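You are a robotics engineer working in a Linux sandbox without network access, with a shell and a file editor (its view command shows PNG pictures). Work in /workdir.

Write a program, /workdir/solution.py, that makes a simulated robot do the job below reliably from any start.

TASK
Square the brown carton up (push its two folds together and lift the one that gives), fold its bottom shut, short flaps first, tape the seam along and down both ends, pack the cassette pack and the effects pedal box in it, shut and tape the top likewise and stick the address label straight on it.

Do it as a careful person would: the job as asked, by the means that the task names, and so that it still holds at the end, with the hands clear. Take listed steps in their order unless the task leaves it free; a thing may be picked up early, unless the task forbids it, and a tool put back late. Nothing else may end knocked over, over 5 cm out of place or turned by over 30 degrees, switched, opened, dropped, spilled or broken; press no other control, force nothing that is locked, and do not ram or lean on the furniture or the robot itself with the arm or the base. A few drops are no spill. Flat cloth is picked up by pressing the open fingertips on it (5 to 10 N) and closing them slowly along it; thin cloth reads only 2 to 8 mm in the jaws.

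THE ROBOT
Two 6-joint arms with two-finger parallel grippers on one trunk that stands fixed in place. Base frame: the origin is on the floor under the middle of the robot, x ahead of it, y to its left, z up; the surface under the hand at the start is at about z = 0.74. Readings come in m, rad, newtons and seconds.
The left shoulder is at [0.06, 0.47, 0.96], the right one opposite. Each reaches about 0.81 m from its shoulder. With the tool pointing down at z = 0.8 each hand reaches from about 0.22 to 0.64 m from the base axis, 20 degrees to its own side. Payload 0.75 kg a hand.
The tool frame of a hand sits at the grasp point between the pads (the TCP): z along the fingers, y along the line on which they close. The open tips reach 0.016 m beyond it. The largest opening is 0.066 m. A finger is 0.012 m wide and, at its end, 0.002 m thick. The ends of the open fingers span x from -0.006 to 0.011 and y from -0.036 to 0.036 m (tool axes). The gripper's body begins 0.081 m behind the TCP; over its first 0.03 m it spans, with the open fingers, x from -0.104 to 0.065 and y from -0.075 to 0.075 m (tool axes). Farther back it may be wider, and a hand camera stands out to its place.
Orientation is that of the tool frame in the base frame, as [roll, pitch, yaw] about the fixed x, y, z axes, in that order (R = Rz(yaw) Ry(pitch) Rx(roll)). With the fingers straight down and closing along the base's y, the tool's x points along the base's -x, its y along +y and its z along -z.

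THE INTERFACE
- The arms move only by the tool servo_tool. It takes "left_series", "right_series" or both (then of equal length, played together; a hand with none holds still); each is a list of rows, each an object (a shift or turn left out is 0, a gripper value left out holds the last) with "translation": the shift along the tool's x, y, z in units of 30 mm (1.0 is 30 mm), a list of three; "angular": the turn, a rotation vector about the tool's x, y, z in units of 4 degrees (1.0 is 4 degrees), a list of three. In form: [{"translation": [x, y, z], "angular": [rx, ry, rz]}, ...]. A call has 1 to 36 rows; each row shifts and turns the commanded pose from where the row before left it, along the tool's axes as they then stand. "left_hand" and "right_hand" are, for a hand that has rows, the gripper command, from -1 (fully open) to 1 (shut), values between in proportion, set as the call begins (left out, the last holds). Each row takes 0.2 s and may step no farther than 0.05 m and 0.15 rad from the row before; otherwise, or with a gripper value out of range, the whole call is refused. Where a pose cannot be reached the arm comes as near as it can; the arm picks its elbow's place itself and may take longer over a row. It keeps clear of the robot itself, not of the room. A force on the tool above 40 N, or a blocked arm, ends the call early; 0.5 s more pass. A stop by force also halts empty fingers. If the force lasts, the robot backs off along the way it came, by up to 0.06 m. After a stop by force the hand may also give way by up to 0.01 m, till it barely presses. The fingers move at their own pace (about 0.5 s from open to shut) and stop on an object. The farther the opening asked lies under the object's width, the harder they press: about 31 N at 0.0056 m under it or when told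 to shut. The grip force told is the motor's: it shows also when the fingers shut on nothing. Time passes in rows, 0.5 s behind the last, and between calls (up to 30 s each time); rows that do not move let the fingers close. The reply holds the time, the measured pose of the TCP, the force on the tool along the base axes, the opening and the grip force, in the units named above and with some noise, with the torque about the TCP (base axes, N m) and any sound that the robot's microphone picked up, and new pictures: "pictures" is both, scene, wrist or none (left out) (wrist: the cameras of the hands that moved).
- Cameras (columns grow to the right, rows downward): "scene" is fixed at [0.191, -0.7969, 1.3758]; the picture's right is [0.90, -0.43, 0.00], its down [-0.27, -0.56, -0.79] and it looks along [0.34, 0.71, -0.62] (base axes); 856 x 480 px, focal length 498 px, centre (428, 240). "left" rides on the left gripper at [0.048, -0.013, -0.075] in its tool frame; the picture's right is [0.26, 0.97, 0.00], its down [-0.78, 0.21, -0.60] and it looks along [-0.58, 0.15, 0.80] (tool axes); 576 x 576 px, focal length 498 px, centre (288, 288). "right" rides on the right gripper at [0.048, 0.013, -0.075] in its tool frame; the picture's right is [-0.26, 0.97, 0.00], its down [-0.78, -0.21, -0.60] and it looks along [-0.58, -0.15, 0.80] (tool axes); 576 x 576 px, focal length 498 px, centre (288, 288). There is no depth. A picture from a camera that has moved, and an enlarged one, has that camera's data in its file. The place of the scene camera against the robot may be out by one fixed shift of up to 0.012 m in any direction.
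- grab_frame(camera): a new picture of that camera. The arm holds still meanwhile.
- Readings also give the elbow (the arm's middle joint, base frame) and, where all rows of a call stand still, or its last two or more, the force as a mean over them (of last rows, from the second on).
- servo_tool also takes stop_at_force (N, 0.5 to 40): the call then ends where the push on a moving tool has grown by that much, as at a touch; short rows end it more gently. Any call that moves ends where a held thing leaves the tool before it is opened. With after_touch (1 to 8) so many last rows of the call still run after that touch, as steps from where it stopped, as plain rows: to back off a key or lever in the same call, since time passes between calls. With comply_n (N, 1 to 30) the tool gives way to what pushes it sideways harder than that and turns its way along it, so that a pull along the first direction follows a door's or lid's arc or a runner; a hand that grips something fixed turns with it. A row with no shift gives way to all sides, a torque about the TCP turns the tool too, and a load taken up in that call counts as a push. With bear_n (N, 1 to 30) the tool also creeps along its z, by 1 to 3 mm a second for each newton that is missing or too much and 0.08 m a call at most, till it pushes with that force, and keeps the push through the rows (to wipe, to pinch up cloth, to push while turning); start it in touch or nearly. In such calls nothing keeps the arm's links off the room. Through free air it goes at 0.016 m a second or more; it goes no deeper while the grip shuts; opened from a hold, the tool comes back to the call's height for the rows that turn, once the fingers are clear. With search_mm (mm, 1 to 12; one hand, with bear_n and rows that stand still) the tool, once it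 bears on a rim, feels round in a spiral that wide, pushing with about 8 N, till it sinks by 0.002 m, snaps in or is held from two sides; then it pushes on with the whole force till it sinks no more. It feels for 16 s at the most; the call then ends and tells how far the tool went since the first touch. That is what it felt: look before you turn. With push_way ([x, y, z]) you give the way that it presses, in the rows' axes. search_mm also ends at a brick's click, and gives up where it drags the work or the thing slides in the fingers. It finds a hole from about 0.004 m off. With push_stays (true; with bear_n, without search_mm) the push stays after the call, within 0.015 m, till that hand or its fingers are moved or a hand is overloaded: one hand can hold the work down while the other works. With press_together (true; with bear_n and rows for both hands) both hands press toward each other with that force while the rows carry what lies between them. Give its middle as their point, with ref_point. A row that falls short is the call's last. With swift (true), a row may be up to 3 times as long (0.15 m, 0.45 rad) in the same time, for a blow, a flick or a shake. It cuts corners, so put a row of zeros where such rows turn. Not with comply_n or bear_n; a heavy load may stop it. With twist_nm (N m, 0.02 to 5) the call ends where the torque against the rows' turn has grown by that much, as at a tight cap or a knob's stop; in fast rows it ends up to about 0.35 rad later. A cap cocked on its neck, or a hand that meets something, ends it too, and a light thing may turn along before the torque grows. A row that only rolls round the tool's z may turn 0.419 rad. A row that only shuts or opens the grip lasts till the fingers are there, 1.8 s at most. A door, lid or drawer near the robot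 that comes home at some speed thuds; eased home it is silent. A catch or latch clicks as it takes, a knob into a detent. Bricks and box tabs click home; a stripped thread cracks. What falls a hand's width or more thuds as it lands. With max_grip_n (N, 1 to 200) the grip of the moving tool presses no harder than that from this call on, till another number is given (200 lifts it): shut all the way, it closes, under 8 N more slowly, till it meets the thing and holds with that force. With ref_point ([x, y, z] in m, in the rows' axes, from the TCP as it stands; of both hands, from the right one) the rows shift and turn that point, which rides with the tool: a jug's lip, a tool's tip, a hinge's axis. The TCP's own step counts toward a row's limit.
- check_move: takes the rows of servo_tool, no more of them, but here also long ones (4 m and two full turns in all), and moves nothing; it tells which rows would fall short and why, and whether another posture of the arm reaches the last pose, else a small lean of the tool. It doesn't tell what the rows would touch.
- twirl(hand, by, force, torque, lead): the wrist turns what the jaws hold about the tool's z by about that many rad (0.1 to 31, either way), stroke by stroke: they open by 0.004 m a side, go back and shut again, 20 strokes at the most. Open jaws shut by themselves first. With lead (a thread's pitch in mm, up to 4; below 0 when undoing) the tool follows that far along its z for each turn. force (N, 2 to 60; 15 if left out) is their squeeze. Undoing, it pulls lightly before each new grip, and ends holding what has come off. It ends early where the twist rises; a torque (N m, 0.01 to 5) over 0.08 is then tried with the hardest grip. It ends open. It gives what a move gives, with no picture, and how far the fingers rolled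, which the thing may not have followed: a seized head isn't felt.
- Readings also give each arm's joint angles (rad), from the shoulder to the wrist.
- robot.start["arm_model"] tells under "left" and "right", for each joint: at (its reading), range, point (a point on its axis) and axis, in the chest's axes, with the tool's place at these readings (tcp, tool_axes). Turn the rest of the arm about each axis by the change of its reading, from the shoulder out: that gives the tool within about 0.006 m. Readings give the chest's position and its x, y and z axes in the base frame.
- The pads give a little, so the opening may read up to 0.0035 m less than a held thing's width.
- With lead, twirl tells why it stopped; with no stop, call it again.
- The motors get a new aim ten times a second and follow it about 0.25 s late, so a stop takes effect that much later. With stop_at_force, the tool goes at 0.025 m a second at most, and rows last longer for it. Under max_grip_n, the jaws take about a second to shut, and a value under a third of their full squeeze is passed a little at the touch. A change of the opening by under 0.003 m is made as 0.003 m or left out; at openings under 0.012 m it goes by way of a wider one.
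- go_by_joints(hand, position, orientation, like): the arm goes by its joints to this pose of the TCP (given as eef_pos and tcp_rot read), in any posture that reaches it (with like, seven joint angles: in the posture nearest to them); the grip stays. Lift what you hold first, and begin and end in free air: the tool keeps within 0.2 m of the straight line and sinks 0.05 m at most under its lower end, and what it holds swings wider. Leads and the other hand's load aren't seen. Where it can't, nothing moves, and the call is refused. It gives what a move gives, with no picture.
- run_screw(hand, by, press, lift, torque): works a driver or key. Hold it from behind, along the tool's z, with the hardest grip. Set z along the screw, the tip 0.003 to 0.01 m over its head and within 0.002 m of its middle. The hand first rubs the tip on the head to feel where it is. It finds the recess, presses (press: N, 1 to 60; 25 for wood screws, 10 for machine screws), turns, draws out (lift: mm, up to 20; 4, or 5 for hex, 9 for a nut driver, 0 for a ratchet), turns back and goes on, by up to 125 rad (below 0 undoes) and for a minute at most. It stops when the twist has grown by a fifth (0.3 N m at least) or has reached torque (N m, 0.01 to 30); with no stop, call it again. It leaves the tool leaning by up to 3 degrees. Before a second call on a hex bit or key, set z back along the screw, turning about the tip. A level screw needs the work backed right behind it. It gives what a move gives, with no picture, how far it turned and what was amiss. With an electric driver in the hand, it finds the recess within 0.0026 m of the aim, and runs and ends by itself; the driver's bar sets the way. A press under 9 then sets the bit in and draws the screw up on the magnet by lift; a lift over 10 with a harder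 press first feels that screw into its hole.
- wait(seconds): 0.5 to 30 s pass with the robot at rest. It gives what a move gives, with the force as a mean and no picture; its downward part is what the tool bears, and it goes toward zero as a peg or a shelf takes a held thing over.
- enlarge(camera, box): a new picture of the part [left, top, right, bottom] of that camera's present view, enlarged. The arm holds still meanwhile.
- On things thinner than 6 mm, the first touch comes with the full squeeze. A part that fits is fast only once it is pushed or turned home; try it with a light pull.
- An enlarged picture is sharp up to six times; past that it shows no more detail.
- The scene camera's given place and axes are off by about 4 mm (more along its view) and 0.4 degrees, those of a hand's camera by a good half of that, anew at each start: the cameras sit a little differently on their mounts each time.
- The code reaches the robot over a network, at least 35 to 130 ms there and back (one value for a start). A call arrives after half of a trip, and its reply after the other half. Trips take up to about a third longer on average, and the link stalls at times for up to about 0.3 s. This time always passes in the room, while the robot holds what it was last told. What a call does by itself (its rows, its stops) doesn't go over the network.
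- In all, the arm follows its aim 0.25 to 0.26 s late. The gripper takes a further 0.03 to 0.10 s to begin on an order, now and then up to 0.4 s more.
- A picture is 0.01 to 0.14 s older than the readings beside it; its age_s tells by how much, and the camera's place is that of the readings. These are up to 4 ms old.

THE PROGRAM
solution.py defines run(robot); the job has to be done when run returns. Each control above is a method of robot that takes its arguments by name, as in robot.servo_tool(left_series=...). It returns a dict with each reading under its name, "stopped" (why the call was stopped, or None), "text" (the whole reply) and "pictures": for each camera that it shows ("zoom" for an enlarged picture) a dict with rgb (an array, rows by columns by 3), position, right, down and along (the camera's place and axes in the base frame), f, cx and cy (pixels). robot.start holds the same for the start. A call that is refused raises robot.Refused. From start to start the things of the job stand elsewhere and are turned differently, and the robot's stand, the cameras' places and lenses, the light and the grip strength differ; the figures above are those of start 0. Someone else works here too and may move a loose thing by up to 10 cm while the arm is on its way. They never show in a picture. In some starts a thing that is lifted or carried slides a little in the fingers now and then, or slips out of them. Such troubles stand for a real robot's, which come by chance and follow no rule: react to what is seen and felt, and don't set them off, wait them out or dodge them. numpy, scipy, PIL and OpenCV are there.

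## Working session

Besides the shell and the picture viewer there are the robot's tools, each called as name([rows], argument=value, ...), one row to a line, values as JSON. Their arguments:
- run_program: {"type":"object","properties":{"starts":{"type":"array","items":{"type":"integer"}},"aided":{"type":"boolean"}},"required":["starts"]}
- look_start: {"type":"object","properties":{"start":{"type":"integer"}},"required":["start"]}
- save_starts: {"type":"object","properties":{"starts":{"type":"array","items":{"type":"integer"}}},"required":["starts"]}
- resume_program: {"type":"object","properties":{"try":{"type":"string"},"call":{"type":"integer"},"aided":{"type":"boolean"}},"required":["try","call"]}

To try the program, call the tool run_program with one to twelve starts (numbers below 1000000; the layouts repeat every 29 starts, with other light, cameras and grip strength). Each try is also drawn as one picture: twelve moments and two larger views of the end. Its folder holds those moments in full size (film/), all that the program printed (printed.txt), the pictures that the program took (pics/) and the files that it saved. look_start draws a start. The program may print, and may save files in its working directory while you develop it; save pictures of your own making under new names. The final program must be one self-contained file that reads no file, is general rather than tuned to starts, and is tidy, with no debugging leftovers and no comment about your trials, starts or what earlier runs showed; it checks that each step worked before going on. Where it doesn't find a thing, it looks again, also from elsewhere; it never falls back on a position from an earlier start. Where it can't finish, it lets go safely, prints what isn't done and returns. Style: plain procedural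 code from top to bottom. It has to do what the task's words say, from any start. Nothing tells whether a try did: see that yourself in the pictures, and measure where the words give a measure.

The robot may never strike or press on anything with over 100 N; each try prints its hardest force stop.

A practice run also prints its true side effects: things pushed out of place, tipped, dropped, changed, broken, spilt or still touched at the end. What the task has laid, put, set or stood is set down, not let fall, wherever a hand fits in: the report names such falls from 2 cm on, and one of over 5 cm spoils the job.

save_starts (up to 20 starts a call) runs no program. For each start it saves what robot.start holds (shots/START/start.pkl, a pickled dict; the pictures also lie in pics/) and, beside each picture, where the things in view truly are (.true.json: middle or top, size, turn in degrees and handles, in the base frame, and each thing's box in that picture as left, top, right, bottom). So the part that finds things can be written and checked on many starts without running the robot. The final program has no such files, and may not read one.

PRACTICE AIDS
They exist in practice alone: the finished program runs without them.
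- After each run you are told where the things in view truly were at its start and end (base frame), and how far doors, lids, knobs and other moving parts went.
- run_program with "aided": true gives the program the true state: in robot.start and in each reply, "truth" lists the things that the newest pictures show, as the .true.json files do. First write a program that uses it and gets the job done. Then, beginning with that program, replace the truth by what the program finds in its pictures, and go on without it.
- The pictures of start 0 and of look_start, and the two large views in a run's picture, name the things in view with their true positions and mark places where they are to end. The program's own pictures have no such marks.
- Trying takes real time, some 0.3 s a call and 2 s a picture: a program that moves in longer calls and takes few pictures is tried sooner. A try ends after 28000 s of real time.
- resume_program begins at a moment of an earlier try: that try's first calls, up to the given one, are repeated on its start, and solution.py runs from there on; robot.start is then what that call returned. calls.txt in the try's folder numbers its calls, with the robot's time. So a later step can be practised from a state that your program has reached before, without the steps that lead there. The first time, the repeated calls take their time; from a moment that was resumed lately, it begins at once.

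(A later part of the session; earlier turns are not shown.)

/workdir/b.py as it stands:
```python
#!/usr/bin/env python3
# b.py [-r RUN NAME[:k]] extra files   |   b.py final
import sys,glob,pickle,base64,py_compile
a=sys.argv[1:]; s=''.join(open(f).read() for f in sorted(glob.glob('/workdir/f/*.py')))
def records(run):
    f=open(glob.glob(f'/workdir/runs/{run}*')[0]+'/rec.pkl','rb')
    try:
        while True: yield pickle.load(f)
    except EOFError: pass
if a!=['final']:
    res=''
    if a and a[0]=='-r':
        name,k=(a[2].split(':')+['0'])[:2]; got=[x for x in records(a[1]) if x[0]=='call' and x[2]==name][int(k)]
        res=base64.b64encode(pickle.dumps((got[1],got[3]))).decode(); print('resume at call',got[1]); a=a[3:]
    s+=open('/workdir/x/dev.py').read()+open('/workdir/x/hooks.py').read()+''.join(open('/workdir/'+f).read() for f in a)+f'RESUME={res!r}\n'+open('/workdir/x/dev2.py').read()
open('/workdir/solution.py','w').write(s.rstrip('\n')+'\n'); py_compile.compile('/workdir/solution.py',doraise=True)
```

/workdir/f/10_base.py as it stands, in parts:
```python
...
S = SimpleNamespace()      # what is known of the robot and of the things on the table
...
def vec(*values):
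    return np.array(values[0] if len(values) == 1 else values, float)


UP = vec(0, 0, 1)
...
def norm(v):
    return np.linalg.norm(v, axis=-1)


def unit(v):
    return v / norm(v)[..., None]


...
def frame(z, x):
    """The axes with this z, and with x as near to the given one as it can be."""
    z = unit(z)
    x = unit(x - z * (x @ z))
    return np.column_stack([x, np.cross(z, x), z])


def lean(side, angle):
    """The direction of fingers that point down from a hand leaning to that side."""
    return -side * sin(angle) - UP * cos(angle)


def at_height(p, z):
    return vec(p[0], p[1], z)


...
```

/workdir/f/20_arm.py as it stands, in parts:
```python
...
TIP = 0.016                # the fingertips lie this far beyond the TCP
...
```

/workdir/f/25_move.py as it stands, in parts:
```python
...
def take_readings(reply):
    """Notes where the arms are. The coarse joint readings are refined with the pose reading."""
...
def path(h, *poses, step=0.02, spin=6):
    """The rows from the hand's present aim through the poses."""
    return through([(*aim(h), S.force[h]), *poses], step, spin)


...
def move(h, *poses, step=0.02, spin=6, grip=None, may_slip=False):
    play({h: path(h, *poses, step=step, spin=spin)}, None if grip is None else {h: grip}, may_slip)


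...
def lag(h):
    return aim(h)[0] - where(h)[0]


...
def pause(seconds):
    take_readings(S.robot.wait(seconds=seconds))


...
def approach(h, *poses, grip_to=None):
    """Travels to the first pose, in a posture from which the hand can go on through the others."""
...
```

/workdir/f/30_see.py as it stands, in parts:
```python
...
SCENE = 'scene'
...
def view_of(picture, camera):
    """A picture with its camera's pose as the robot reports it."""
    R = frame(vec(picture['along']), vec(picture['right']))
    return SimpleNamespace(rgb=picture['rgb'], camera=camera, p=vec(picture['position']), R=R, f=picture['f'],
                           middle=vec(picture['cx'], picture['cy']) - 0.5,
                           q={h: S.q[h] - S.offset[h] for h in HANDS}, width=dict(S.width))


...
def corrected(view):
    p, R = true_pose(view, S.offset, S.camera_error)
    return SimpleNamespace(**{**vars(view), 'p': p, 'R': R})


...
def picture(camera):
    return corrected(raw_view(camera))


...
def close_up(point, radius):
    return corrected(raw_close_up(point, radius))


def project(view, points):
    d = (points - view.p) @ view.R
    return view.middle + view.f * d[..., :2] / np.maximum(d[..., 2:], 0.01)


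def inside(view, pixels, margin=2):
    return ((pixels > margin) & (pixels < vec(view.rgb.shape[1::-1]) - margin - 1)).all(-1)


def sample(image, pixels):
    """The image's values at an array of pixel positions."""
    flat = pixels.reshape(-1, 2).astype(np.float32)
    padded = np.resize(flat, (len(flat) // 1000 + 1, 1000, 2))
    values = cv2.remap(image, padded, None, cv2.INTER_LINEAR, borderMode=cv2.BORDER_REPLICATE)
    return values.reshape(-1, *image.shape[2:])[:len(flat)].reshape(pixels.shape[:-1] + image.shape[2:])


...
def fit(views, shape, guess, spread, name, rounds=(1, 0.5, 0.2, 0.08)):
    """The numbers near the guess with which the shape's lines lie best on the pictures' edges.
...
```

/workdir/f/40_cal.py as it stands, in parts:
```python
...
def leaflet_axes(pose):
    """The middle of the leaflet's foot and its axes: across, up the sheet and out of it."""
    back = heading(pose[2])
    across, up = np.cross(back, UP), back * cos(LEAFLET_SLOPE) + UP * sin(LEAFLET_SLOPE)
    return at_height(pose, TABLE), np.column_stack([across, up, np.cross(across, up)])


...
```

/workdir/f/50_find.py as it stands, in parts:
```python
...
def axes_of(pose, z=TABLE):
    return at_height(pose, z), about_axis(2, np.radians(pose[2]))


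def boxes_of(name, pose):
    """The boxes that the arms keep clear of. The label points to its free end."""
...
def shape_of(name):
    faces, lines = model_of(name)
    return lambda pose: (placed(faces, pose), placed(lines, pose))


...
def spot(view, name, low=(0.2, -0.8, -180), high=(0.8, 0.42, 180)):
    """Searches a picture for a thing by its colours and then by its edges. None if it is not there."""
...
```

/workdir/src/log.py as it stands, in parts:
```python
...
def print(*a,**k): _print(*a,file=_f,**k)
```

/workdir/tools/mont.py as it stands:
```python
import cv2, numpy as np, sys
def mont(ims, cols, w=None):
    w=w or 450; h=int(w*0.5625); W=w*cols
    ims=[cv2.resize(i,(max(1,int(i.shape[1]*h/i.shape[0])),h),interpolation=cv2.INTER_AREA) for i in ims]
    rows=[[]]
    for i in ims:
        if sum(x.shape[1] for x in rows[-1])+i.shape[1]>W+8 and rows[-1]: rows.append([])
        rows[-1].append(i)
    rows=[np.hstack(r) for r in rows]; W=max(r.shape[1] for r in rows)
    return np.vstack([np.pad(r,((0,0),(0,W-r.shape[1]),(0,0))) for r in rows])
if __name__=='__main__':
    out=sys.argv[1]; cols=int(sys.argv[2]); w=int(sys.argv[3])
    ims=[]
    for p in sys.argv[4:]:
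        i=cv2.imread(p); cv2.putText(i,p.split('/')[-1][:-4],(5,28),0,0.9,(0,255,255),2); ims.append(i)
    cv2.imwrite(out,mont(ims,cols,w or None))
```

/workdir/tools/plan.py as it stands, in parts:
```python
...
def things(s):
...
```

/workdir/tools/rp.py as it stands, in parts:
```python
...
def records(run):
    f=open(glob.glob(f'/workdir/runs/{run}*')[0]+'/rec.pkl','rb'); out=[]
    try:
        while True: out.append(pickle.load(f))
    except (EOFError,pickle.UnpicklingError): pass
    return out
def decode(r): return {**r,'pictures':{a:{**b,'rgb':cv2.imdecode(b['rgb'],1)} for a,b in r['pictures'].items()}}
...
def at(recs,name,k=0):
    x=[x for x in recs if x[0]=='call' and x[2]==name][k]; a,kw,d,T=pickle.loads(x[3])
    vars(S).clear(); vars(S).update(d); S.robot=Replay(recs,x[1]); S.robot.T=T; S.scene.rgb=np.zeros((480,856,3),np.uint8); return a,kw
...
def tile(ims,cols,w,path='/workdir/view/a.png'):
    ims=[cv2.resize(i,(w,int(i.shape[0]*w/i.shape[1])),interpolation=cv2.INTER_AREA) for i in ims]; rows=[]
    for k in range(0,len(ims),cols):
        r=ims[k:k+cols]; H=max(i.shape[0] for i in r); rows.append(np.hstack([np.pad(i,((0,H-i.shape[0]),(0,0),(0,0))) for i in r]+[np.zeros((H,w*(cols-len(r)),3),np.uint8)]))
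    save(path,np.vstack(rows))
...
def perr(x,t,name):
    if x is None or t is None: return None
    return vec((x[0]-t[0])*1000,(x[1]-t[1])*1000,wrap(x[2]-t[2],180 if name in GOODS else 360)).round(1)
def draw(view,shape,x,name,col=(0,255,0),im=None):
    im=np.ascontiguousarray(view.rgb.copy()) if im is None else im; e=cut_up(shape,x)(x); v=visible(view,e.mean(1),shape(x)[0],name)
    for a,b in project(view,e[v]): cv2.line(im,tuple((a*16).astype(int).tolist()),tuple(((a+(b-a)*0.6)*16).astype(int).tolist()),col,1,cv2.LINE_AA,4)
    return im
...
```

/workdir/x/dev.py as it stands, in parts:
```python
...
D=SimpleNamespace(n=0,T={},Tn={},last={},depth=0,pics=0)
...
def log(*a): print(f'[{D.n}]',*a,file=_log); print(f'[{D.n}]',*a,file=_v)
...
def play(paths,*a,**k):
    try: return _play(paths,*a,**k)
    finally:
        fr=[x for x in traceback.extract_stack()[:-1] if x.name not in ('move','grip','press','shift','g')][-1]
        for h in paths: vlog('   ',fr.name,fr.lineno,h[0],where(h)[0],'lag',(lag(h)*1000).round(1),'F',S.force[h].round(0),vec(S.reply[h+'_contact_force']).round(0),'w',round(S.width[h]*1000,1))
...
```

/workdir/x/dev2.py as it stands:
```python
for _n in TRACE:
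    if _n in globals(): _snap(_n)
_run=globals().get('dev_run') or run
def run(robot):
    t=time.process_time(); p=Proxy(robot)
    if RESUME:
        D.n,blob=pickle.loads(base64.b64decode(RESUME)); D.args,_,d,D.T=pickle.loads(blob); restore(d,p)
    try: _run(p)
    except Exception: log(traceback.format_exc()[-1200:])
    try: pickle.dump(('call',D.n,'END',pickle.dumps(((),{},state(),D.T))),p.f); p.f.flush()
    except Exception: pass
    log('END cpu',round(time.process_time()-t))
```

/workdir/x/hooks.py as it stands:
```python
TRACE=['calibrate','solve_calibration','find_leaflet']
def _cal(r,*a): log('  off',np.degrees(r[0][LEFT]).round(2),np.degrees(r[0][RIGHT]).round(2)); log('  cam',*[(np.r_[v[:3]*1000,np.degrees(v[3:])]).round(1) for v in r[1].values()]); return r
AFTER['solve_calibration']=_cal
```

View /workdir/view/a.png

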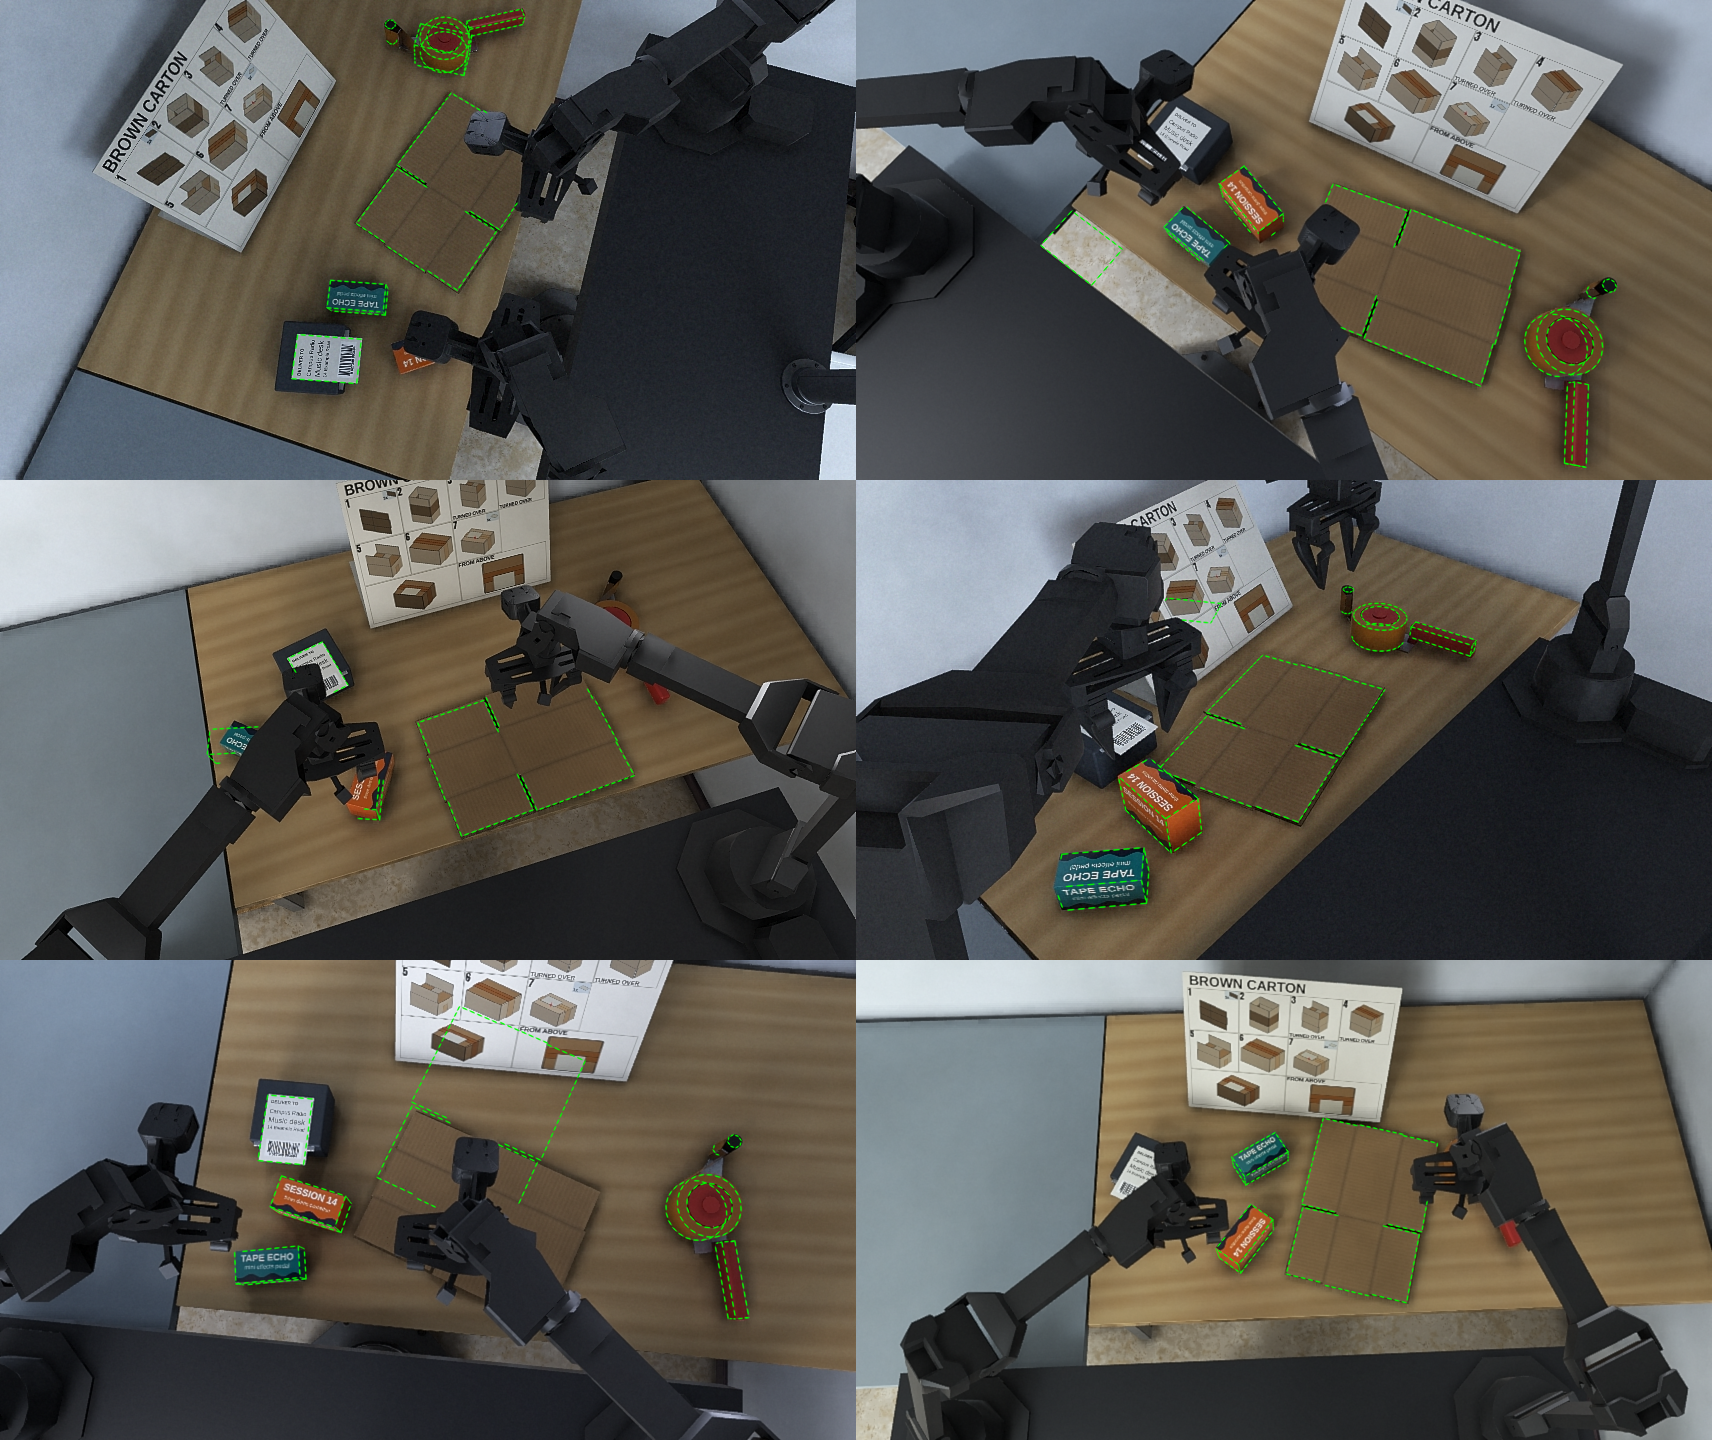

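```bash
cd /workdir; for f in e2 e3 e4 s3; do echo "### $f"; cat exp/$f.py | cut -c1-230; done; ls runs | head -30 | tr '\n' ' '
```

```text
### e2
def run(robot):
    init(robot)
    T=truth(robot.start); g=T['red tape gun']; c=A(g['centre']); a=np.radians(g['yaw']); u=A(np.cos(a),np.sin(a),0); v=A(-u[1],u[0],0)
    down=frame([0,0,-1],[-1,0,0])
    r=move('left',A(0.25,0.5,1.1),down)
    P=A(0.45,-0.12,1.0)
    R=frame([0,1,0],[0,0,-1])
    print(robot.check_move(right_series=rows_to(*S.cmd['right'],[(P,R)]))['text'])
    r=robot.go_by_joints(hand='right',position=list(P),orientation=list(Rot.from_matrix(R).as_euler('xyz'))); S.r=r; S.cmd['right']=(P,R); print(r['text']); show()
    zoom(P-A(0,0.1,0),0.12)
    move('right',P,R@Rz(np.pi/2)); show(); zoom(P-A(0,0.1,0),0.12)
    move('right',P,R@Rz(np.pi/2),grip=1); move('right',P,R@Rz(np.pi/2),grip=1); move('right',P,R); show(); zoom(P-A(0,0.1,0),0.12)
    move('right',A(0.45,-0.3,1.0),down,grip=-1); show()
    n=c+u*0.14
    for pos,look in ((n+A(-0.03,0,0.17),n),(n+A(0,0.14,0.13),n),(n+A(0.05,-0.15,0.13),n)):
        # camera at pos looking at look
        best=None
        for roll in np.radians(np.arange(0,360,15)):
            al=unit(look-pos); x=unit(np.cross(al,[0.3,1,0.1])); x=rv(al*roll)@x
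            C=np.column_stack([x,np.cross(al,x),al])
            Ct=np.column_stack([[-0.26,0.97,0],[-0.78,-0.21,-0.6],[-0.58,-0.15,0.8]]); U,_,V=np.linalg.svd(Ct); Ct=U@V
            R=C@Ct.T; p=pos-R@A(0.048,0.013,-0.075)
            s=ik('right',p,R)
            if s and p[2]>0.83:
                sc=min(margin(s[0]),reach('right',p,R)*10)-0.1*abs(s[0][5])-0.1*abs(s[0][3])
                if best is None or sc>best[0]: best=(sc,p,R)
        print(best)
        if best is None: continue
        move('right',A(0.5,-0.47,1.0),down)
        r=move('right',best[1],best[2],pictures='wrist'); show()
        robot.enlarge(camera='right',box=[168,168,408,408])
### e3
def run(robot):
    init(robot); pic('scene')
    a=np.radians(-91); u=A(np.cos(a),np.sin(a),0); v=A(-u[1],u[0],0); c=A(0.496,-0.059,0.74)
    snap(c+u*0.07); mv('left',S.cmd['left'][0]+UP*0.005); snap(c+u*0.07); mv('left',S.cmd['left'][0]-v*0.03+UP*0.005,step=0.005); snap(c+u*0.07); mv('left',S.cmd['left'][0]-v*0.05+UP*0.02); snap(c+u*0.07)
    Rl=frame(u*0.7+v*0.1-UP*0.7,-v); pl=c-u*0.117-v*0.0-Rl[:,2]*0.016
    mv('left',S.cmd['left'][0]+UP*0.12); jmv('left',pl+UP*0.12,Rl,grip=1); mv('left',pl+UP*0.03); settle('left'); touch('left',coarse=0.025); sh('left'); snap(c+u*0.07)
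    Rr=S.cmd['right'][1]; low=Rr[:,1]*np.sign(-Rr[2,1])*0.034+Rr[:,2]*0.016
    c=c-u*0.01
    for a0,a1 in ((25,40),(40,65),(65,90),(90,115)):
        P=[]
        for a in np.radians(np.arange(a0+5,a1+1,5)):
            P.append((c+u*0.105+UP*0.004+0.135*(u*np.cos(a)+UP*np.sin(a))-low,Rr))
        play(right=P); sh('right'); sh('left'); snap(c+u*0.07)
    P=[]
    for a in np.radians(np.arange(110,59,-5)):
        P.append((c+u*0.105+0.135*(u*np.cos(a)+UP*np.sin(a))-low,Rr))
    play(right=P); sh('right'); sh('left'); snap(c+u*0.07)
    mv('right',S.cmd['right'][0]+u*0.1); snap(c+u*0.07)
    robot.wait(seconds=20); snap(c+u*0.07)
### e4
def run(robot):
    init(robot); S.cam=robot.start['pictures']['scene']
    c=A(0.49,-0.055,0.745); a=np.radians(-90); u=A(np.cos(a),np.sin(a),0); v=A(-u[1],u[0],0)
    mv('left',A(0.3,0.4,1.05))
    for look,off in ((c+u*0.255-v*0.09,u*0.07-v*0.15+UP*0.08),(c+u*0.08-v*0.125,-v*0.15+UP*0.07+u*0.05),(c-u*0.105-v*0.09,-u*0.0-v*0.17+UP*0.08)):
        w=lookpose('right',look+off,look,0.76); print(w)
        if w is None: continue
        jmv('right',w[0]+UP*0.1,w[1]); mv('right',w); settle('right'); sh('right')
        r=pic('right'); robot.enlarge(camera='right',box=[150,150,426,426]); mv('right',w[0]+UP*0.1)
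### s3
def run(robot):
    a=np.radians(-90); u=A(np.cos(a),np.sin(a),0); v=A(-u[1],u[0],0); c=A(0.499,-0.033,0.74)
    mv('left',S.cmd['left'][0]+A(-0.03,0.02,0.02),S.cmd['left'][0]+A(-0.05,0.1,0.15),S.cmd['left'][0]+A(-0.05,0.3,0.25))
    hg=c-v*0.051+UP*0.153+u*0.02
    R=frame(-UP*0.7-u*0.6+v*0.35,-v)
    tip=lambda a,r=0.05:(hg+r*(-v*np.cos(a)-UP*np.sin(a))-R[:,2]*0.016,R)
    jmv('right',*tip(-0.9),grip=1); settle('right')
    for top,w in ((45,0),(70,0),(70,5),(70,20)):
        play(right=[tip(a) for a in np.radians(np.arange(-20,top+1,5))]); sh('right')
        if w: robot.wait(seconds=w)
        snap(c+u*0.07)
        play(right=[tip(a) for a in np.radians(np.arange(top,-21,-5))]); snap(c+u*0.07)
002_start1 004_start1 005_start9 006_start9 007_start9 008_start9 009_start9 010_start9 011_start9 012_start9 013_start9 014_start9 015_start9 016_start9 017_start9 018_start9 019_start9 020_start33 020_start9 021_start9 022_start9 023_start9 024_start9 025_start9 026_start9 027_start9 028_start9 029_start9 030_start9 031_start9 
```

```bash
cd /workdir; for r in 005 006 007 008 009 010 011 012 013 014; do echo "### $r"; cat runs/${r}_*/printed.txt | grep -v 'mean force' | cut -c1-170 | head -22; done 2>/dev/null | head -150
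```

```text
### 005
{'name': 'red tape gun', 'centre': [0.529, -0.486, 0.769], 'size': [0.307, 0.125, 0.058], 'yaw': 10.0, 'tilt': 0, 'foot_top_z': [0.74, 0.798], 'handles': [[0.44, -0.519, 
a left p [0.3637 0.2063 1.0512] err [-0.0001  0.0001 -0.0002] [0. 0. 0.] F [1.8, -0.7, 0.3] w 0.066 stop None
a right p [ 0.4568 -0.4857  1.0372] err [-0.0022  0.0003 -0.0018] [ 0.7 -0.1 -0.2] F [-5.1, -0.3, -1.8] w 0.066 stop None
time_s: 3.0
left_eef_pos: [0.3637, 0.2063, 1.0512]
left_tcp_rot: [3.133, -0.01, 3.14]
left_contact_force: [1.8, -0.7, 0.3]
left_torque: [0.07, 0.08, -0.05]
left_width: 0.066
left_gripper_force: 0.0
left_joint angles: [0.716, 0.155, 0.0, 1.405, 0.0, 1.597, 0.712]
left_elbow: [0.139, 0.4011, 1.2469]
right_eef_pos: [0.4568, -0.4857, 1.0372]
right_tcp_rot: [3.129, 0.002, 3.138]
right_contact_force: [-5.1, -0.3, -1.8]
right_torque: [0.03, -0.1, -0.02]
right_width: 0.066
right_gripper_force: 0.1
right_joint angles: [-0.045, 0.127, 0.0, 1.485, 0.012, 1.527, -0.044]
right_elbow: [0.1571, -0.474, 1.25]
right joints allow a turn about the tool's z of: [2.967, -2.967]
chest position: [-0.0004, -0.0, 0.96]
### 006
every row is in reach
<frozen runpy>:88: UserWarning: Gimbal lock detected. Setting third angle to zero since it is not possible to uniquely determine all angles.
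time_s: 5.9
left_eef_pos: [0.2513, 0.5009, 1.099]
left_tcp_rot: [-3.133, -0.002, -3.136]
left_contact_force: [3.9, 0.3, 2.5]
left_torque: [0.06, -0.11, 0.07]
left_width: 0.066
left_gripper_force: 0.0
left_joint angles: [-0.169, -0.534, 0.0, 1.936, 0.009, 1.744, -0.162]
left_elbow: [-0.04, 0.4531, 1.2489]
right_eef_pos: [0.4488, -0.1192, 0.9975]
right_tcp_rot: [2.993, 1.564, -1.71]
right_contact_force: [0.7, -0.2, 2.1]
right_torque: [0.05, 0.03, 0.13]
right_width: 0.066
right_gripper_force: 0.0
right_joint angles: [0.37, 0.489, 0.0, 1.803, 1.808, 1.297, -2.321]
right_elbow: [0.24, -0.4001, 1.197]
chest position: [-0.0004, -0.0, 0.96]
chest axes: [[1.0, 0.0, 0.0], [0.0, 1.0, 0.0], [0.0, 0.0, 1.0]]
 left p [0.2513 0.5009 1.099 ] err [ 0.0013  0.0009 -0.001 ] [-0.5  0.1  0.3] F [3.9, 0.3, 2.5] w 0.066 stop None
### 007
[3]  l p [0.468 0.066 0.783] err [ 0.9 -0.1 -0.5] [-0.2 -0.2 -0.2] F [1.4, -1.5, 2.1] w 0.0 25.8
[5]  r p [ 0.489 -0.32   0.805] err [-0.6  0.5 -1.6] [0.2 0.1 0. ] F [0.6, -0.4, 0.9] w 0.066 0.1
STOPPED stopped in row 9 (left hand): the force on the tool changed by as much as was asked; the commanded pose now lies on the row's line, as far along as the tool got
[6]  l p [0.466 0.068 0.758] err [0. 0. 0.] [0. 0. 0.] F [0.9, -2.2, 3.6] w 0.0 25.7
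STOPPED stopped in row 4 (right hand): the force on the tool changed by as much as was asked; the commanded pose now lies on the row's line, as far along as the tool got
[7]  r p [ 0.488 -0.32   0.799] err [0. 0. 0.] [0. 0. 0.] F [-1.2, 0.0, -1.1] w 0.066 0.2
   T: brown carton [0.49, -0.055, 0.742] yaw -90.0 tilt 0 | bb=0 bt=0 bw=178 fb=0 ft=0 lb=0 lt=0 lw=2 
[9]  r p [ 0.488 -0.29   0.801] err [-1.8 -2.1  2.1] [-0.   0.1  0.2] F [-3.1, 0.1, 1.4] w 0.066 0.1
[9]  l p [0.465 0.069 0.758] err [-0.8  0.8  0.1] [0.3 0.3 0.2] F [0.1, -1.1, 0.9] w 0.0 25.9
   T: brown carton [0.49, -0.055, 0.742] yaw -90.0 tilt 0 | bb=0 bt=0 bw=178 fb=0 ft=0 lb=0 lt=0 lw=2 
[11]  r p [ 0.49  -0.279  0.838] err [ 0.2 -1.9 -7. ] [-0.2  0.7 -0.3] F [2.7, -0.1, -2.8] w 0.066 0.0
[11]  l p [0.465 0.069 0.758] err [-0.8  0.8  0.1] [0.3 0.3 0.3] F [0.3, -0.5, 0.0] w 0.0 25.6
   T: brown carton [0.49, -0.055, 0.742] yaw -90.0 tilt 0 | bb=0 bt=0 bw=178 fb=0 ft=0 lb=0 lt=0 lw=2 
[13]  r p [ 0.487 -0.24   0.892] err [ -3.1  -2.8 -10.6] [-0.4  1.2 -0.2] F [-0.5, -0.1, -2.8] w 0.066 0.1
[13]  l p [0.465 0.069 0.758] err [-0.8  0.8  0.1] [0.3 0.3 0.3] F [0.4, -0.6, 1.4] w 0.0 25.7
   T: brown carton [0.49, -0.055, 0.742] yaw -90.0 tilt 0 | bb=0 bt=0 bw=178 fb=0 ft=0 lb=0 lt=0 lw=2 
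[15]  r p [ 0.488 -0.153  0.938] err [-2.4 -2.3  3.7] [-0.3 -0.4  0.1] F [-4.5, -2.4, 0.4] w 0.066 0.0
[15]  l p [0.465 0.069 0.758] err [-0.8  0.8  0.1] [0.3 0.3 0.3] F [-0.4, 0.1, 0.8] w 0.0 26.0
   T: brown carton [0.49, -0.055, 0.742] yaw -90.0 tilt 0 | bb=0 bt=0 bw=178 fb=0 ft=0 lb=0 lt=0 lw=2 
[17]  r p [ 0.489 -0.096  0.928] err [-1.2 -3.   6.5] [-0.3 -0.8  0.1] F [-5.3, -3.7, 0.4] w 0.066 0.1
[17]  l p [0.465 0.069 0.758] err [-0.8  0.8  0.1] [0.3 0.3 0.3] F [-0.6, -0.6, -0.3] w 0.0 25.3
   T: brown carton [0.49, -0.055, 0.742] yaw -90.0 tilt 0 | bb=0 bt=0 bw=178 fb=0 ft=0 lb=0 lt=0 lw=2 
### 008
### 009
### 010
### 011
### 012
### 013
### 014
```

```bash
cd /workdir; cat >> x/dev.py <<'E'
TN={'carton':'brown carton','cassette pack':'cassette pack','effects pedal box':'effects pedal box','label':'address label','tape gun':'red tape gun'}
def tpose(name):
    t=D.T.get(TN[name]); return None if t is None else vec(*t['centre'][:2],t['yaw']-(90 if name==LABEL else 0))
def tc():
    t=D.last.get('brown carton'); s=f"{t['centre']} yaw {t['yaw']} tilt {t['tilt']}" if t else '-'
    return s+' '+' '.join(''.join(w[0] for w in n.split()[2:4])+'='+str(round(x['now'])) for n,x in sorted(D.last.items()) if 'now' in x)
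def snap(c,r=0.22,tag=''): v=close_up(c,r); log('   T',tag,tc()); return v
E
cat > x/q1.py <<'E'
def poised(point,R,x=0.0,y=0.0): return point-R@vec(x,y,TIP),R
def dev_run(robot):
    del S.things['unseen']; S.gap=0.015; picture(SCENE)
    for n in TN:
        if tpose(n) is not None: S.things[n]=boxes_of(n,tpose(n))
    o,R=axes_of(tpose(CARTON)); u,v=R[:,0],R[:,1]; m=unit(-0.8*u-0.6*v); c=o+u*0.07
    Rl=frame(lean(m,25),np.cross(UP,m)); Rr=frame(lean(u,8),v)
    L=lambda a,z:poised(o+u*a-v*0.02+UP*z,Rl); Q=lambda a,z:poised(o+u*a-v*0.02+UP*z,Rr)
    approach(LEFT,L(-0.115,0.12),L(-0.115,0.002),grip_to=0); approach(RIGHT,Q(0.275,0.1),Q(0.275,0.002),Q(0.19,0.11),grip_to=0)
    play({LEFT:path(LEFT,L(-0.116,0.02),L(-0.114,0.001),step=0.01),RIGHT:path(RIGHT,Q(0.272,0.02),Q(0.27,0.002),step=0.01)}); snap(c)
    for a,z in ((0.258,0.002),(0.252,0.002),(0.246,0.008),(0.24,0.025),(0.228,0.05),(0.212,0.075),(0.19,0.1)):
        move(RIGHT,Q(a,z),step=0.003); snap(c,tag=(a,z,(lag(RIGHT)*1000).round(),(lag(LEFT)*1000).round()))
    pause(4); move(RIGHT,Q(0.228,0.05),Q(0.26,0.04),Q(0.29,0.05),step=0.008); snap(c)
E
./b.py -r 094_start9 find_leaflet:1 x/q1.py
```

```text
resume at call 117
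```

resume_program(try="094_start9", call=119, aided=true)

```text
start 9: the program ran to its end; ended at 160 s after 3 calls; force stops 0; side effects: none; picture: runs/095_start9/film.png
truly, at the start (base frame, m): brown carton middle [0.49, -0.055, 0.742], turned -90.0 degrees; cassette pack middle [0.548, 0.108, 0.775], turned 164.0 degrees; brown carton inside top [0.445, -0.055, 0.818], turned -90.0 degrees; effects pedal box middle [0.387, 0.18, 0.764], turned -94.0 degrees; address label middle [0.62, 0.24, 0.815], turned -90.0 degrees; brown carton back bottom flap middle [0.401, -0.205, 0.751], turned to 0.0 degrees (shut 90.0, open 0.0); brown carton front bottom flap middle [0.401, -0.055, 0.742], turned to 0.0 degrees (shut 90.0, open 0.0); brown carton back wall middle [0.49, -0.205, 0.751], turned to 178.0 degrees (shut 90.0, open 0.0); brown carton left bottom flap middle [0.405, -0.025, 0.748], turned to 0.0 degrees (shut 90.0, open 0.0); brown carton left wall middle [0.49, -0.025, 0.748], turned to 2.0 degrees (shut 90.0, open 0.0); brown carton back top flap middle [0.579, -0.205, 0.751], turned to 0.0 degrees (shut 90.0, open 0.0); brown carton front top flap middle [0.579, -0.055, 0.742], turned to 0.0 degrees (shut 90.0, open 0.0); brown carton left top flap middle [0.575, -0.025, 0.748], turned to 0.0 degrees (shut 90.0, open 0.0); label feeder middle [0.646, 0.24, 0.777], turned -90.0 degrees; red tape gun middle [0.529, -0.486, 0.769], turned 10.0 degrees
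truly, at the end (base frame, m): brown carton middle [0.49, -0.055, 0.742], turned -90.0 degrees; cassette pack middle [0.548, 0.108, 0.775], turned 164.0 degrees; brown carton inside top [0.445, -0.055, 0.818], turned -90.0 degrees; effects pedal box middle [0.387, 0.18, 0.764], turned -94.0 degrees; address label middle [0.62, 0.24, 0.815], turned -90.0 degrees; brown carton left wall middle [0.49, -0.025, 0.748], turned to 2.0 degrees (shut 90.0, open 0.0); brown carton left bottom flap middle [0.405, -0.025, 0.748], turned to 0.0 degrees (shut 90.0, open 0.0); brown carton front bottom flap middle [0.401, -0.055, 0.742], turned to 0.0 degrees (shut 90.0, open 0.0); brown carton left top flap middle [0.575, -0.025, 0.748], turned to 0.0 degrees (shut 90.0, open 0.0); brown carton front top flap middle [0.579, -0.055, 0.742], turned to 0.0 degrees (shut 90.0, open 0.0); label feeder middle [0.646, 0.24, 0.777], turned -90.0 degrees; brown carton back wall middle [0.49, -0.205, 0.751], turned to 178.0 degrees (shut 90.0, open 0.0); brown carton back bottom flap middle [0.401, -0.205, 0.751], turned to 0.0 degrees (shut 90.0, open 0.0); brown carton back top flap middle [0.579, -0.205, 0.751], turned to 0.0 degrees (shut 90.0, open 0.0); red tape gun middle [0.529, -0.486, 0.769], turned 10.0 degrees
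truly, parts that move: brown carton back bottom flap turns from 90 (shut) to 0 (open) degrees: 0 at the start, 0 to 0 on the way, 0 at the end; brown carton front bottom flap turns from 90 (shut) to 0 (open) degrees: 0 at the start, 0 to 0 on the way, 0 at the end; brown carton back wall turns from 90 (shut) to 0 (open) degrees: 178 at the start, 178 to 178 on the way, 178 at the end; brown carton left bottom flap turns from 90 (shut) to 0 (open) degrees: 0 at the start, 0 to 0 on the way, 0 at the end; brown carton left wall turns from 90 (shut) to 0 (open) degrees: 2 at the start, 2 to 2 on the way, 2 at the end; brown carton back top flap turns from 90 (shut) to 0 (open) degrees: 0 at the start, 0 to 0 on the way, 0 at the end; brown carton front top flap turns from 90 (shut) to 0 (open) degrees: 0 at the start, 0 to 0 on the way, 0 at the end; brown carton left top flap turns from 90 (shut) to 0 (open) degrees: 0 at the start, 0 to 0 on the way, 0 at the end
```

```bash
cd /workdir; cat runs/095*/log.txt | cut -c1-220
```

```text
[120] Traceback (most recent call last):
  File "solution.py", line 1124, in run
    try: _run(p)
         ~~~~^^^
  File "solution.py", line 1111, in dev_run
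    approach(LEFT,L(-0.115,0.12),L(-0.115,0.002),grip_to=0); approach(RIGHT,Q(0.275,0.1),Q(0.275,0.002),Q(0.19,0.11),grip_to=0)
                                                             ~~~~~~~~^^^^^^^^^^^^^^^^^^^^^^^^^^^^^^^^^^^^^^^^^^^^^^^^^^^^^^^^^^
  File "solution.py", line 460, in approach
    raise Trouble(f'a place is out of reach of the {h} hand')
<run_path>.Trouble: a place is out of reach of the right hand

[120] END cpu 0
```

```bash
cd /workdir; sed -i 's/Rr=frame(lean(u,8),v)/Rr=frame(lean(u,8),-v)/' x/q1.py; ./b.py -r 094_start9 find_leaflet:1 x/q1.py; cat > tools/lg.sh <<'E'
#!/bin/bash
# lg.sh [lastN pics] [cols] [width] : log of the newest run + montage of its last pictures
d=$(ls -d /workdir/runs/*/ | sort | tail -1); echo $d; cat $d/log.txt $d/printed.txt | cut -c1-${W:-200} | tail -${T:-70}
[ -n "$1" ] && python3 /workdir/tools/mont.py /workdir/view/a.png ${2:-3} ${3:-480} $(ls $d/pics/*.png | grep -v '/000_' | tail -$1)
exit 0
E
chmod +x tools/lg.sh
```

```text
resume at call 117
```

resume_program(try="094_start9", call=117, aided=true)

```text
start 9: the program ran to its end; ended at 190 s after 26 calls; force stops 0; side effects: post carton left is still touched; picture: runs/096_start9/film.png
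truly, at the start (base frame, m): brown carton middle [0.49, -0.055, 0.742], turned -90.0 degrees; cassette pack middle [0.548, 0.108, 0.775], turned 164.0 degrees; brown carton inside top [0.445, -0.055, 0.818], turned -90.0 degrees; effects pedal box middle [0.387, 0.18, 0.764], turned -94.0 degrees; address label middle [0.62, 0.24, 0.815], turned -90.0 degrees; brown carton back bottom flap middle [0.401, -0.205, 0.751], turned to 0.0 degrees (shut 90.0, open 0.0); brown carton front bottom flap middle [0.401, -0.055, 0.742], turned to 0.0 degrees (shut 90.0, open 0.0); brown carton back wall middle [0.49, -0.205, 0.751], turned to 178.0 degrees (shut 90.0, open 0.0); brown carton left bottom flap middle [0.405, -0.025, 0.748], turned to 0.0 degrees (shut 90.0, open 0.0); brown carton left wall middle [0.49, -0.025, 0.748], turned to 2.0 degrees (shut 90.0, open 0.0); brown carton back top flap middle [0.579, -0.205, 0.751], turned to 0.0 degrees (shut 90.0, open 0.0); brown carton front top flap middle [0.579, -0.055, 0.742], turned to 0.0 degrees (shut 90.0, open 0.0); brown carton left top flap middle [0.575, -0.025, 0.748], turned to 0.0 degrees (shut 90.0, open 0.0); label feeder middle [0.646, 0.24, 0.777], turned -90.0 degrees; red tape gun middle [0.529, -0.486, 0.769], turned 10.0 degrees
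truly, at the end (base frame, m): brown carton middle [0.49, -0.054, 0.745], turned -89.0 degrees; cassette pack middle [0.548, 0.108, 0.775], turned 164.0 degrees; brown carton inside top [0.446, -0.057, 0.822], turned -89.0 degrees; effects pedal box middle [0.387, 0.18, 0.764], turned -94.0 degrees; address label middle [0.62, 0.24, 0.815], turned -90.0 degrees; brown carton left wall middle [0.49, -0.024, 0.752], turned to 2.0 degrees (shut 90.0, open 0.0); brown carton left bottom flap middle [0.405, -0.025, 0.752], turned to 0.1 degrees (shut 90.0, open 0.0); brown carton right wall middle [0.493, -0.234, 0.742], turned to 2.0 degrees (shut 90.0, open 0.0); brown carton front bottom flap middle [0.401, -0.055, 0.745], turned to -0.0 degrees (shut 90.0, open 0.0); brown carton left top flap middle [0.575, -0.023, 0.752], turned to 0.1 degrees (shut 90.0, open 0.0); brown carton back wall middle [0.492, -0.204, 0.75], turned to 178.0 degrees (shut 90.0, open 0.0); red tape gun middle [0.529, -0.486, 0.769], turned 10.0 degrees; brown carton front top flap middle [0.579, -0.053, 0.745], turned to -0.0 degrees (shut 90.0, open 0.0); brown carton back bottom flap middle [0.403, -0.205, 0.749], turned to 0.2 degrees (shut 90.0, open 0.0); brown carton back top flap middle [0.581, -0.203, 0.749], turned to 0.2 degrees (shut 90.0, open 0.0); label feeder middle [0.646, 0.24, 0.777], turned -90.0 degrees
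truly, parts that move: brown carton back bottom flap turns from 90 (shut) to 0 (open) degrees: 0 at the start, 0 to 0.2 on the way, 0.2 at the end; brown carton front bottom flap turns from 90 (shut) to 0 (open) degrees: 0 at the start, 0 to 0 on the way, -0 at the end; brown carton back wall turns from 90 (shut) to 0 (open) degrees: 178 at the start, 178 to 178 on the way, 178 at the end; brown carton left bottom flap turns from 90 (shut) to 0 (open) degrees: 0 at the start, 0 to 0.1 on the way, 0.1 at the end; brown carton left wall turns from 90 (shut) to 0 (open) degrees: 2 at the start, 2 to 2 on the way, 2 at the end; brown carton back top flap turns from 90 (shut) to 0 (open) degrees: 0 at the start, 0 to 0.2 on the way, 0.2 at the end; brown carton front top flap turns from 90 (shut) to 0 (open) degrees: 0 at the start, 0 to 0 on the way, -0 at the end; brown carton left top flap turns from 90 (shut) to 0 (open) degrees: 0 at the start, 0 to 0.1 on the way, 0.1 at the end
```

```bash
cd /workdir; tools/lg.sh 9
```

```text
/workdir/runs/096_start9/
[126]    T  [0.49, -0.055, 0.742] yaw -90.0 tilt 0 bb=0 bt=0 bw=178 fb=0 ft=0 lb=0 lt=0 lw=2
[128]    T (0.258, 0.002, array([ 0.,  0., -1.]), array([-1.,  0., -0.])) [0.49, -0.055, 0.742] yaw -90.0 tilt 0 bb=0 bt=0 bw=178 fb=0 ft=0 lb=0 lt=0 lw=2
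[130]    T (0.252, 0.002, array([-1.,  4., -0.]), array([-1.,  0., -0.])) [0.49, -0.055, 0.742] yaw -90.0 tilt 0 bb=0 bt=0 bw=178 fb=0 ft=0 lb=0 lt=0 lw=2
[132]    T (0.246, 0.008, array([-1.,  7.,  3.]), array([-3., -2.,  0.])) [0.491, -0.052, 0.743] yaw -90.0 tilt 1 bb=0 bt=0 bw=178 fb=0 ft=0 lb=0 lt=0 lw=2
[134]    T (0.24, 0.025, array([-1., 10.,  3.]), array([-5., -3.,  1.])) [0.492, -0.05, 0.748] yaw -90.0 tilt 3 bb=0 bt=0 bw=178 fb=0 ft=0 lb=0 lt=0 lw=2
[136]    T (0.228, 0.05, array([-4., 17.,  3.]), array([-7., -6.,  2.])) [0.494, -0.047, 0.755] yaw -90.0 tilt 7 bb=0 bt=0 bw=178 fb=0 ft=0 lb=0 lt=0 lw=2
[138]    T (0.212, 0.075, array([-8., 25.,  1.]), array([-8., -8.,  2.])) [0.496, -0.044, 0.763] yaw -90.0 tilt 12 bb=0 bt=0 bw=178 fb=0 ft=0 lb=0 lt=0 lw=2
[140]    T (0.19, 0.1, array([-14.,  39.,  -2.]), array([-9., -9.,  2.])) [0.498, -0.041, 0.771] yaw -88.0 tilt 16 bb=0 bt=0 bw=178 fb=0 ft=0 lb=0 lt=0 lw=2
[143]    T  [0.49, -0.054, 0.745] yaw -89.0 tilt 2 bb=0 bt=0 bw=178 fb=0 ft=0 lb=0 lt=0 lw=2
[143] END cpu 1
```

```bash
cd /workdir; cat > /tmp/v.py <<'E'
exec(open('/workdir/tools/rp.py').read())
r=records('094_start9'); (views,pose),_=at(r,'solve_calibration'); foot,R=leaflet_axes(pose); out=[]
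for v in views[1:]:
    a,u=np.meshgrid(np.arange(-0.22,0.22,0.0005),np.arange(0.31,-0.01,-0.0005)); px=project(v,foot+a[...,None]*R[:,0]+u[...,None]*R[:,1])
    out.append((inside(v,px)[400:,440:].mean()/norm(v.p-foot-R[:,0]*0.1),sample(v.rgb,px)))
out.sort(key=lambda x:-x[0]); tile([out[0][1],out[-1][1]*0+out[2][1]],2,880)
E
python3 /tmp/v.py; grep -l goal shots/*/pics/*.true.json | head -2; grep -o '"goal[^}]*}' shots/0/pics/000_scene.true.json | head
```

```text
(no output)
```

View /workdir/view/a.png

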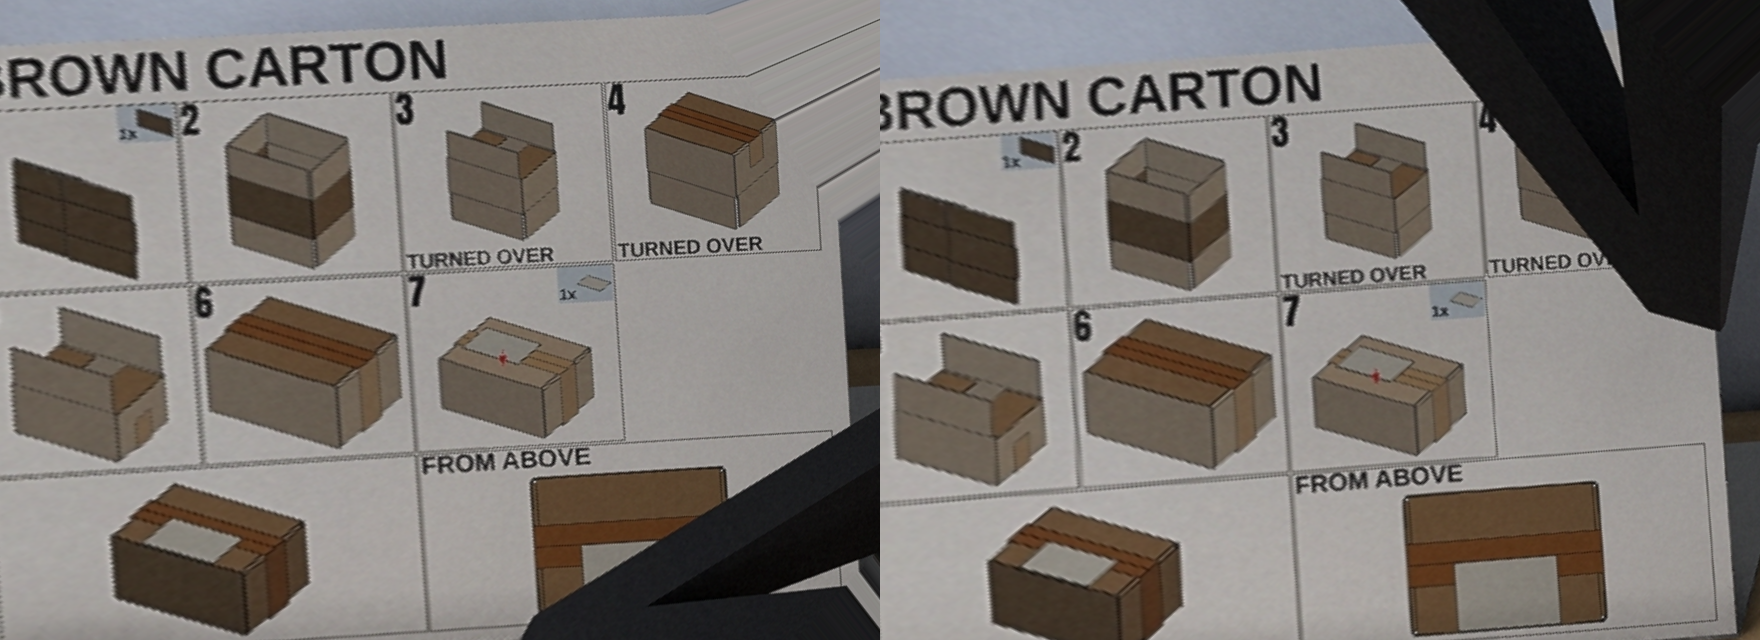

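```bash
cd /workdir; cat > tools/v2.py <<'E'
exec(open('/workdir/tools/rp.py').read())
ims=[]
for run in ('094_start9','094_start20'):
    r=records(run); at(r,'END'); T=S.robot.T; del S.things['unseen']; n0=[x[1] for x in r if x[0]=='call' and x[2]=='find_leaflet'][1]
    for x in r:
        if x[0]=='reply' and x[1]>n0 and x[3]['pictures']:
            rep=decode(x[3]); take_readings(rep); cam,p=list(rep['pictures'].items())[0]; v=corrected(view_of(p,SCENE if cam=='zoom' else cam)); out=[]; im=v.rgb.copy()
            for name in TN:
                t=tpose(T,name)
                if not inside(v,project(v,at_height(t,0.76)),40): continue
                t0=time.time(); y,sc,su=fit([v],shape_of(name),t+vec(0.006,-0.007,4),(0.008,0.008,5),name); z=spot(v,name,t-vec(0.13,0.13,180),t+vec(0.13,0.13,180))
                out.append(f'{name[:5]} {perr(y,t,name)} {su:.2f}/{S.last[0]:.1f}{"" if z is not None and norm((z-y)[:2])<0.002 else "X"}'); draw(v,shape_of(name),y,name,im=im)
            print(run[-2:],cam,' '.join(out))
            if 'tape' in ' '.join(out) and cam!='scene': ims.append(im)
tile(ims,2,700)
E
python3 tools/v2.py
```

```text
Traceback (most recent call last):
  File "/workdir/tools/v2.py", line 7, in <module>
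    rep=decode(x[3]); take_readings(rep); cam,p=list(rep['pictures'].items())[0]; v=corrected(view_of(p,SCENE if cam=='zoom' else cam)); out=[]; im=v.rgb.copy()
                      ~~~~~~~~~~~~~^^^^^
  File "<string>", line 291, in take_readings
KeyError: 'left_joint angles'
```

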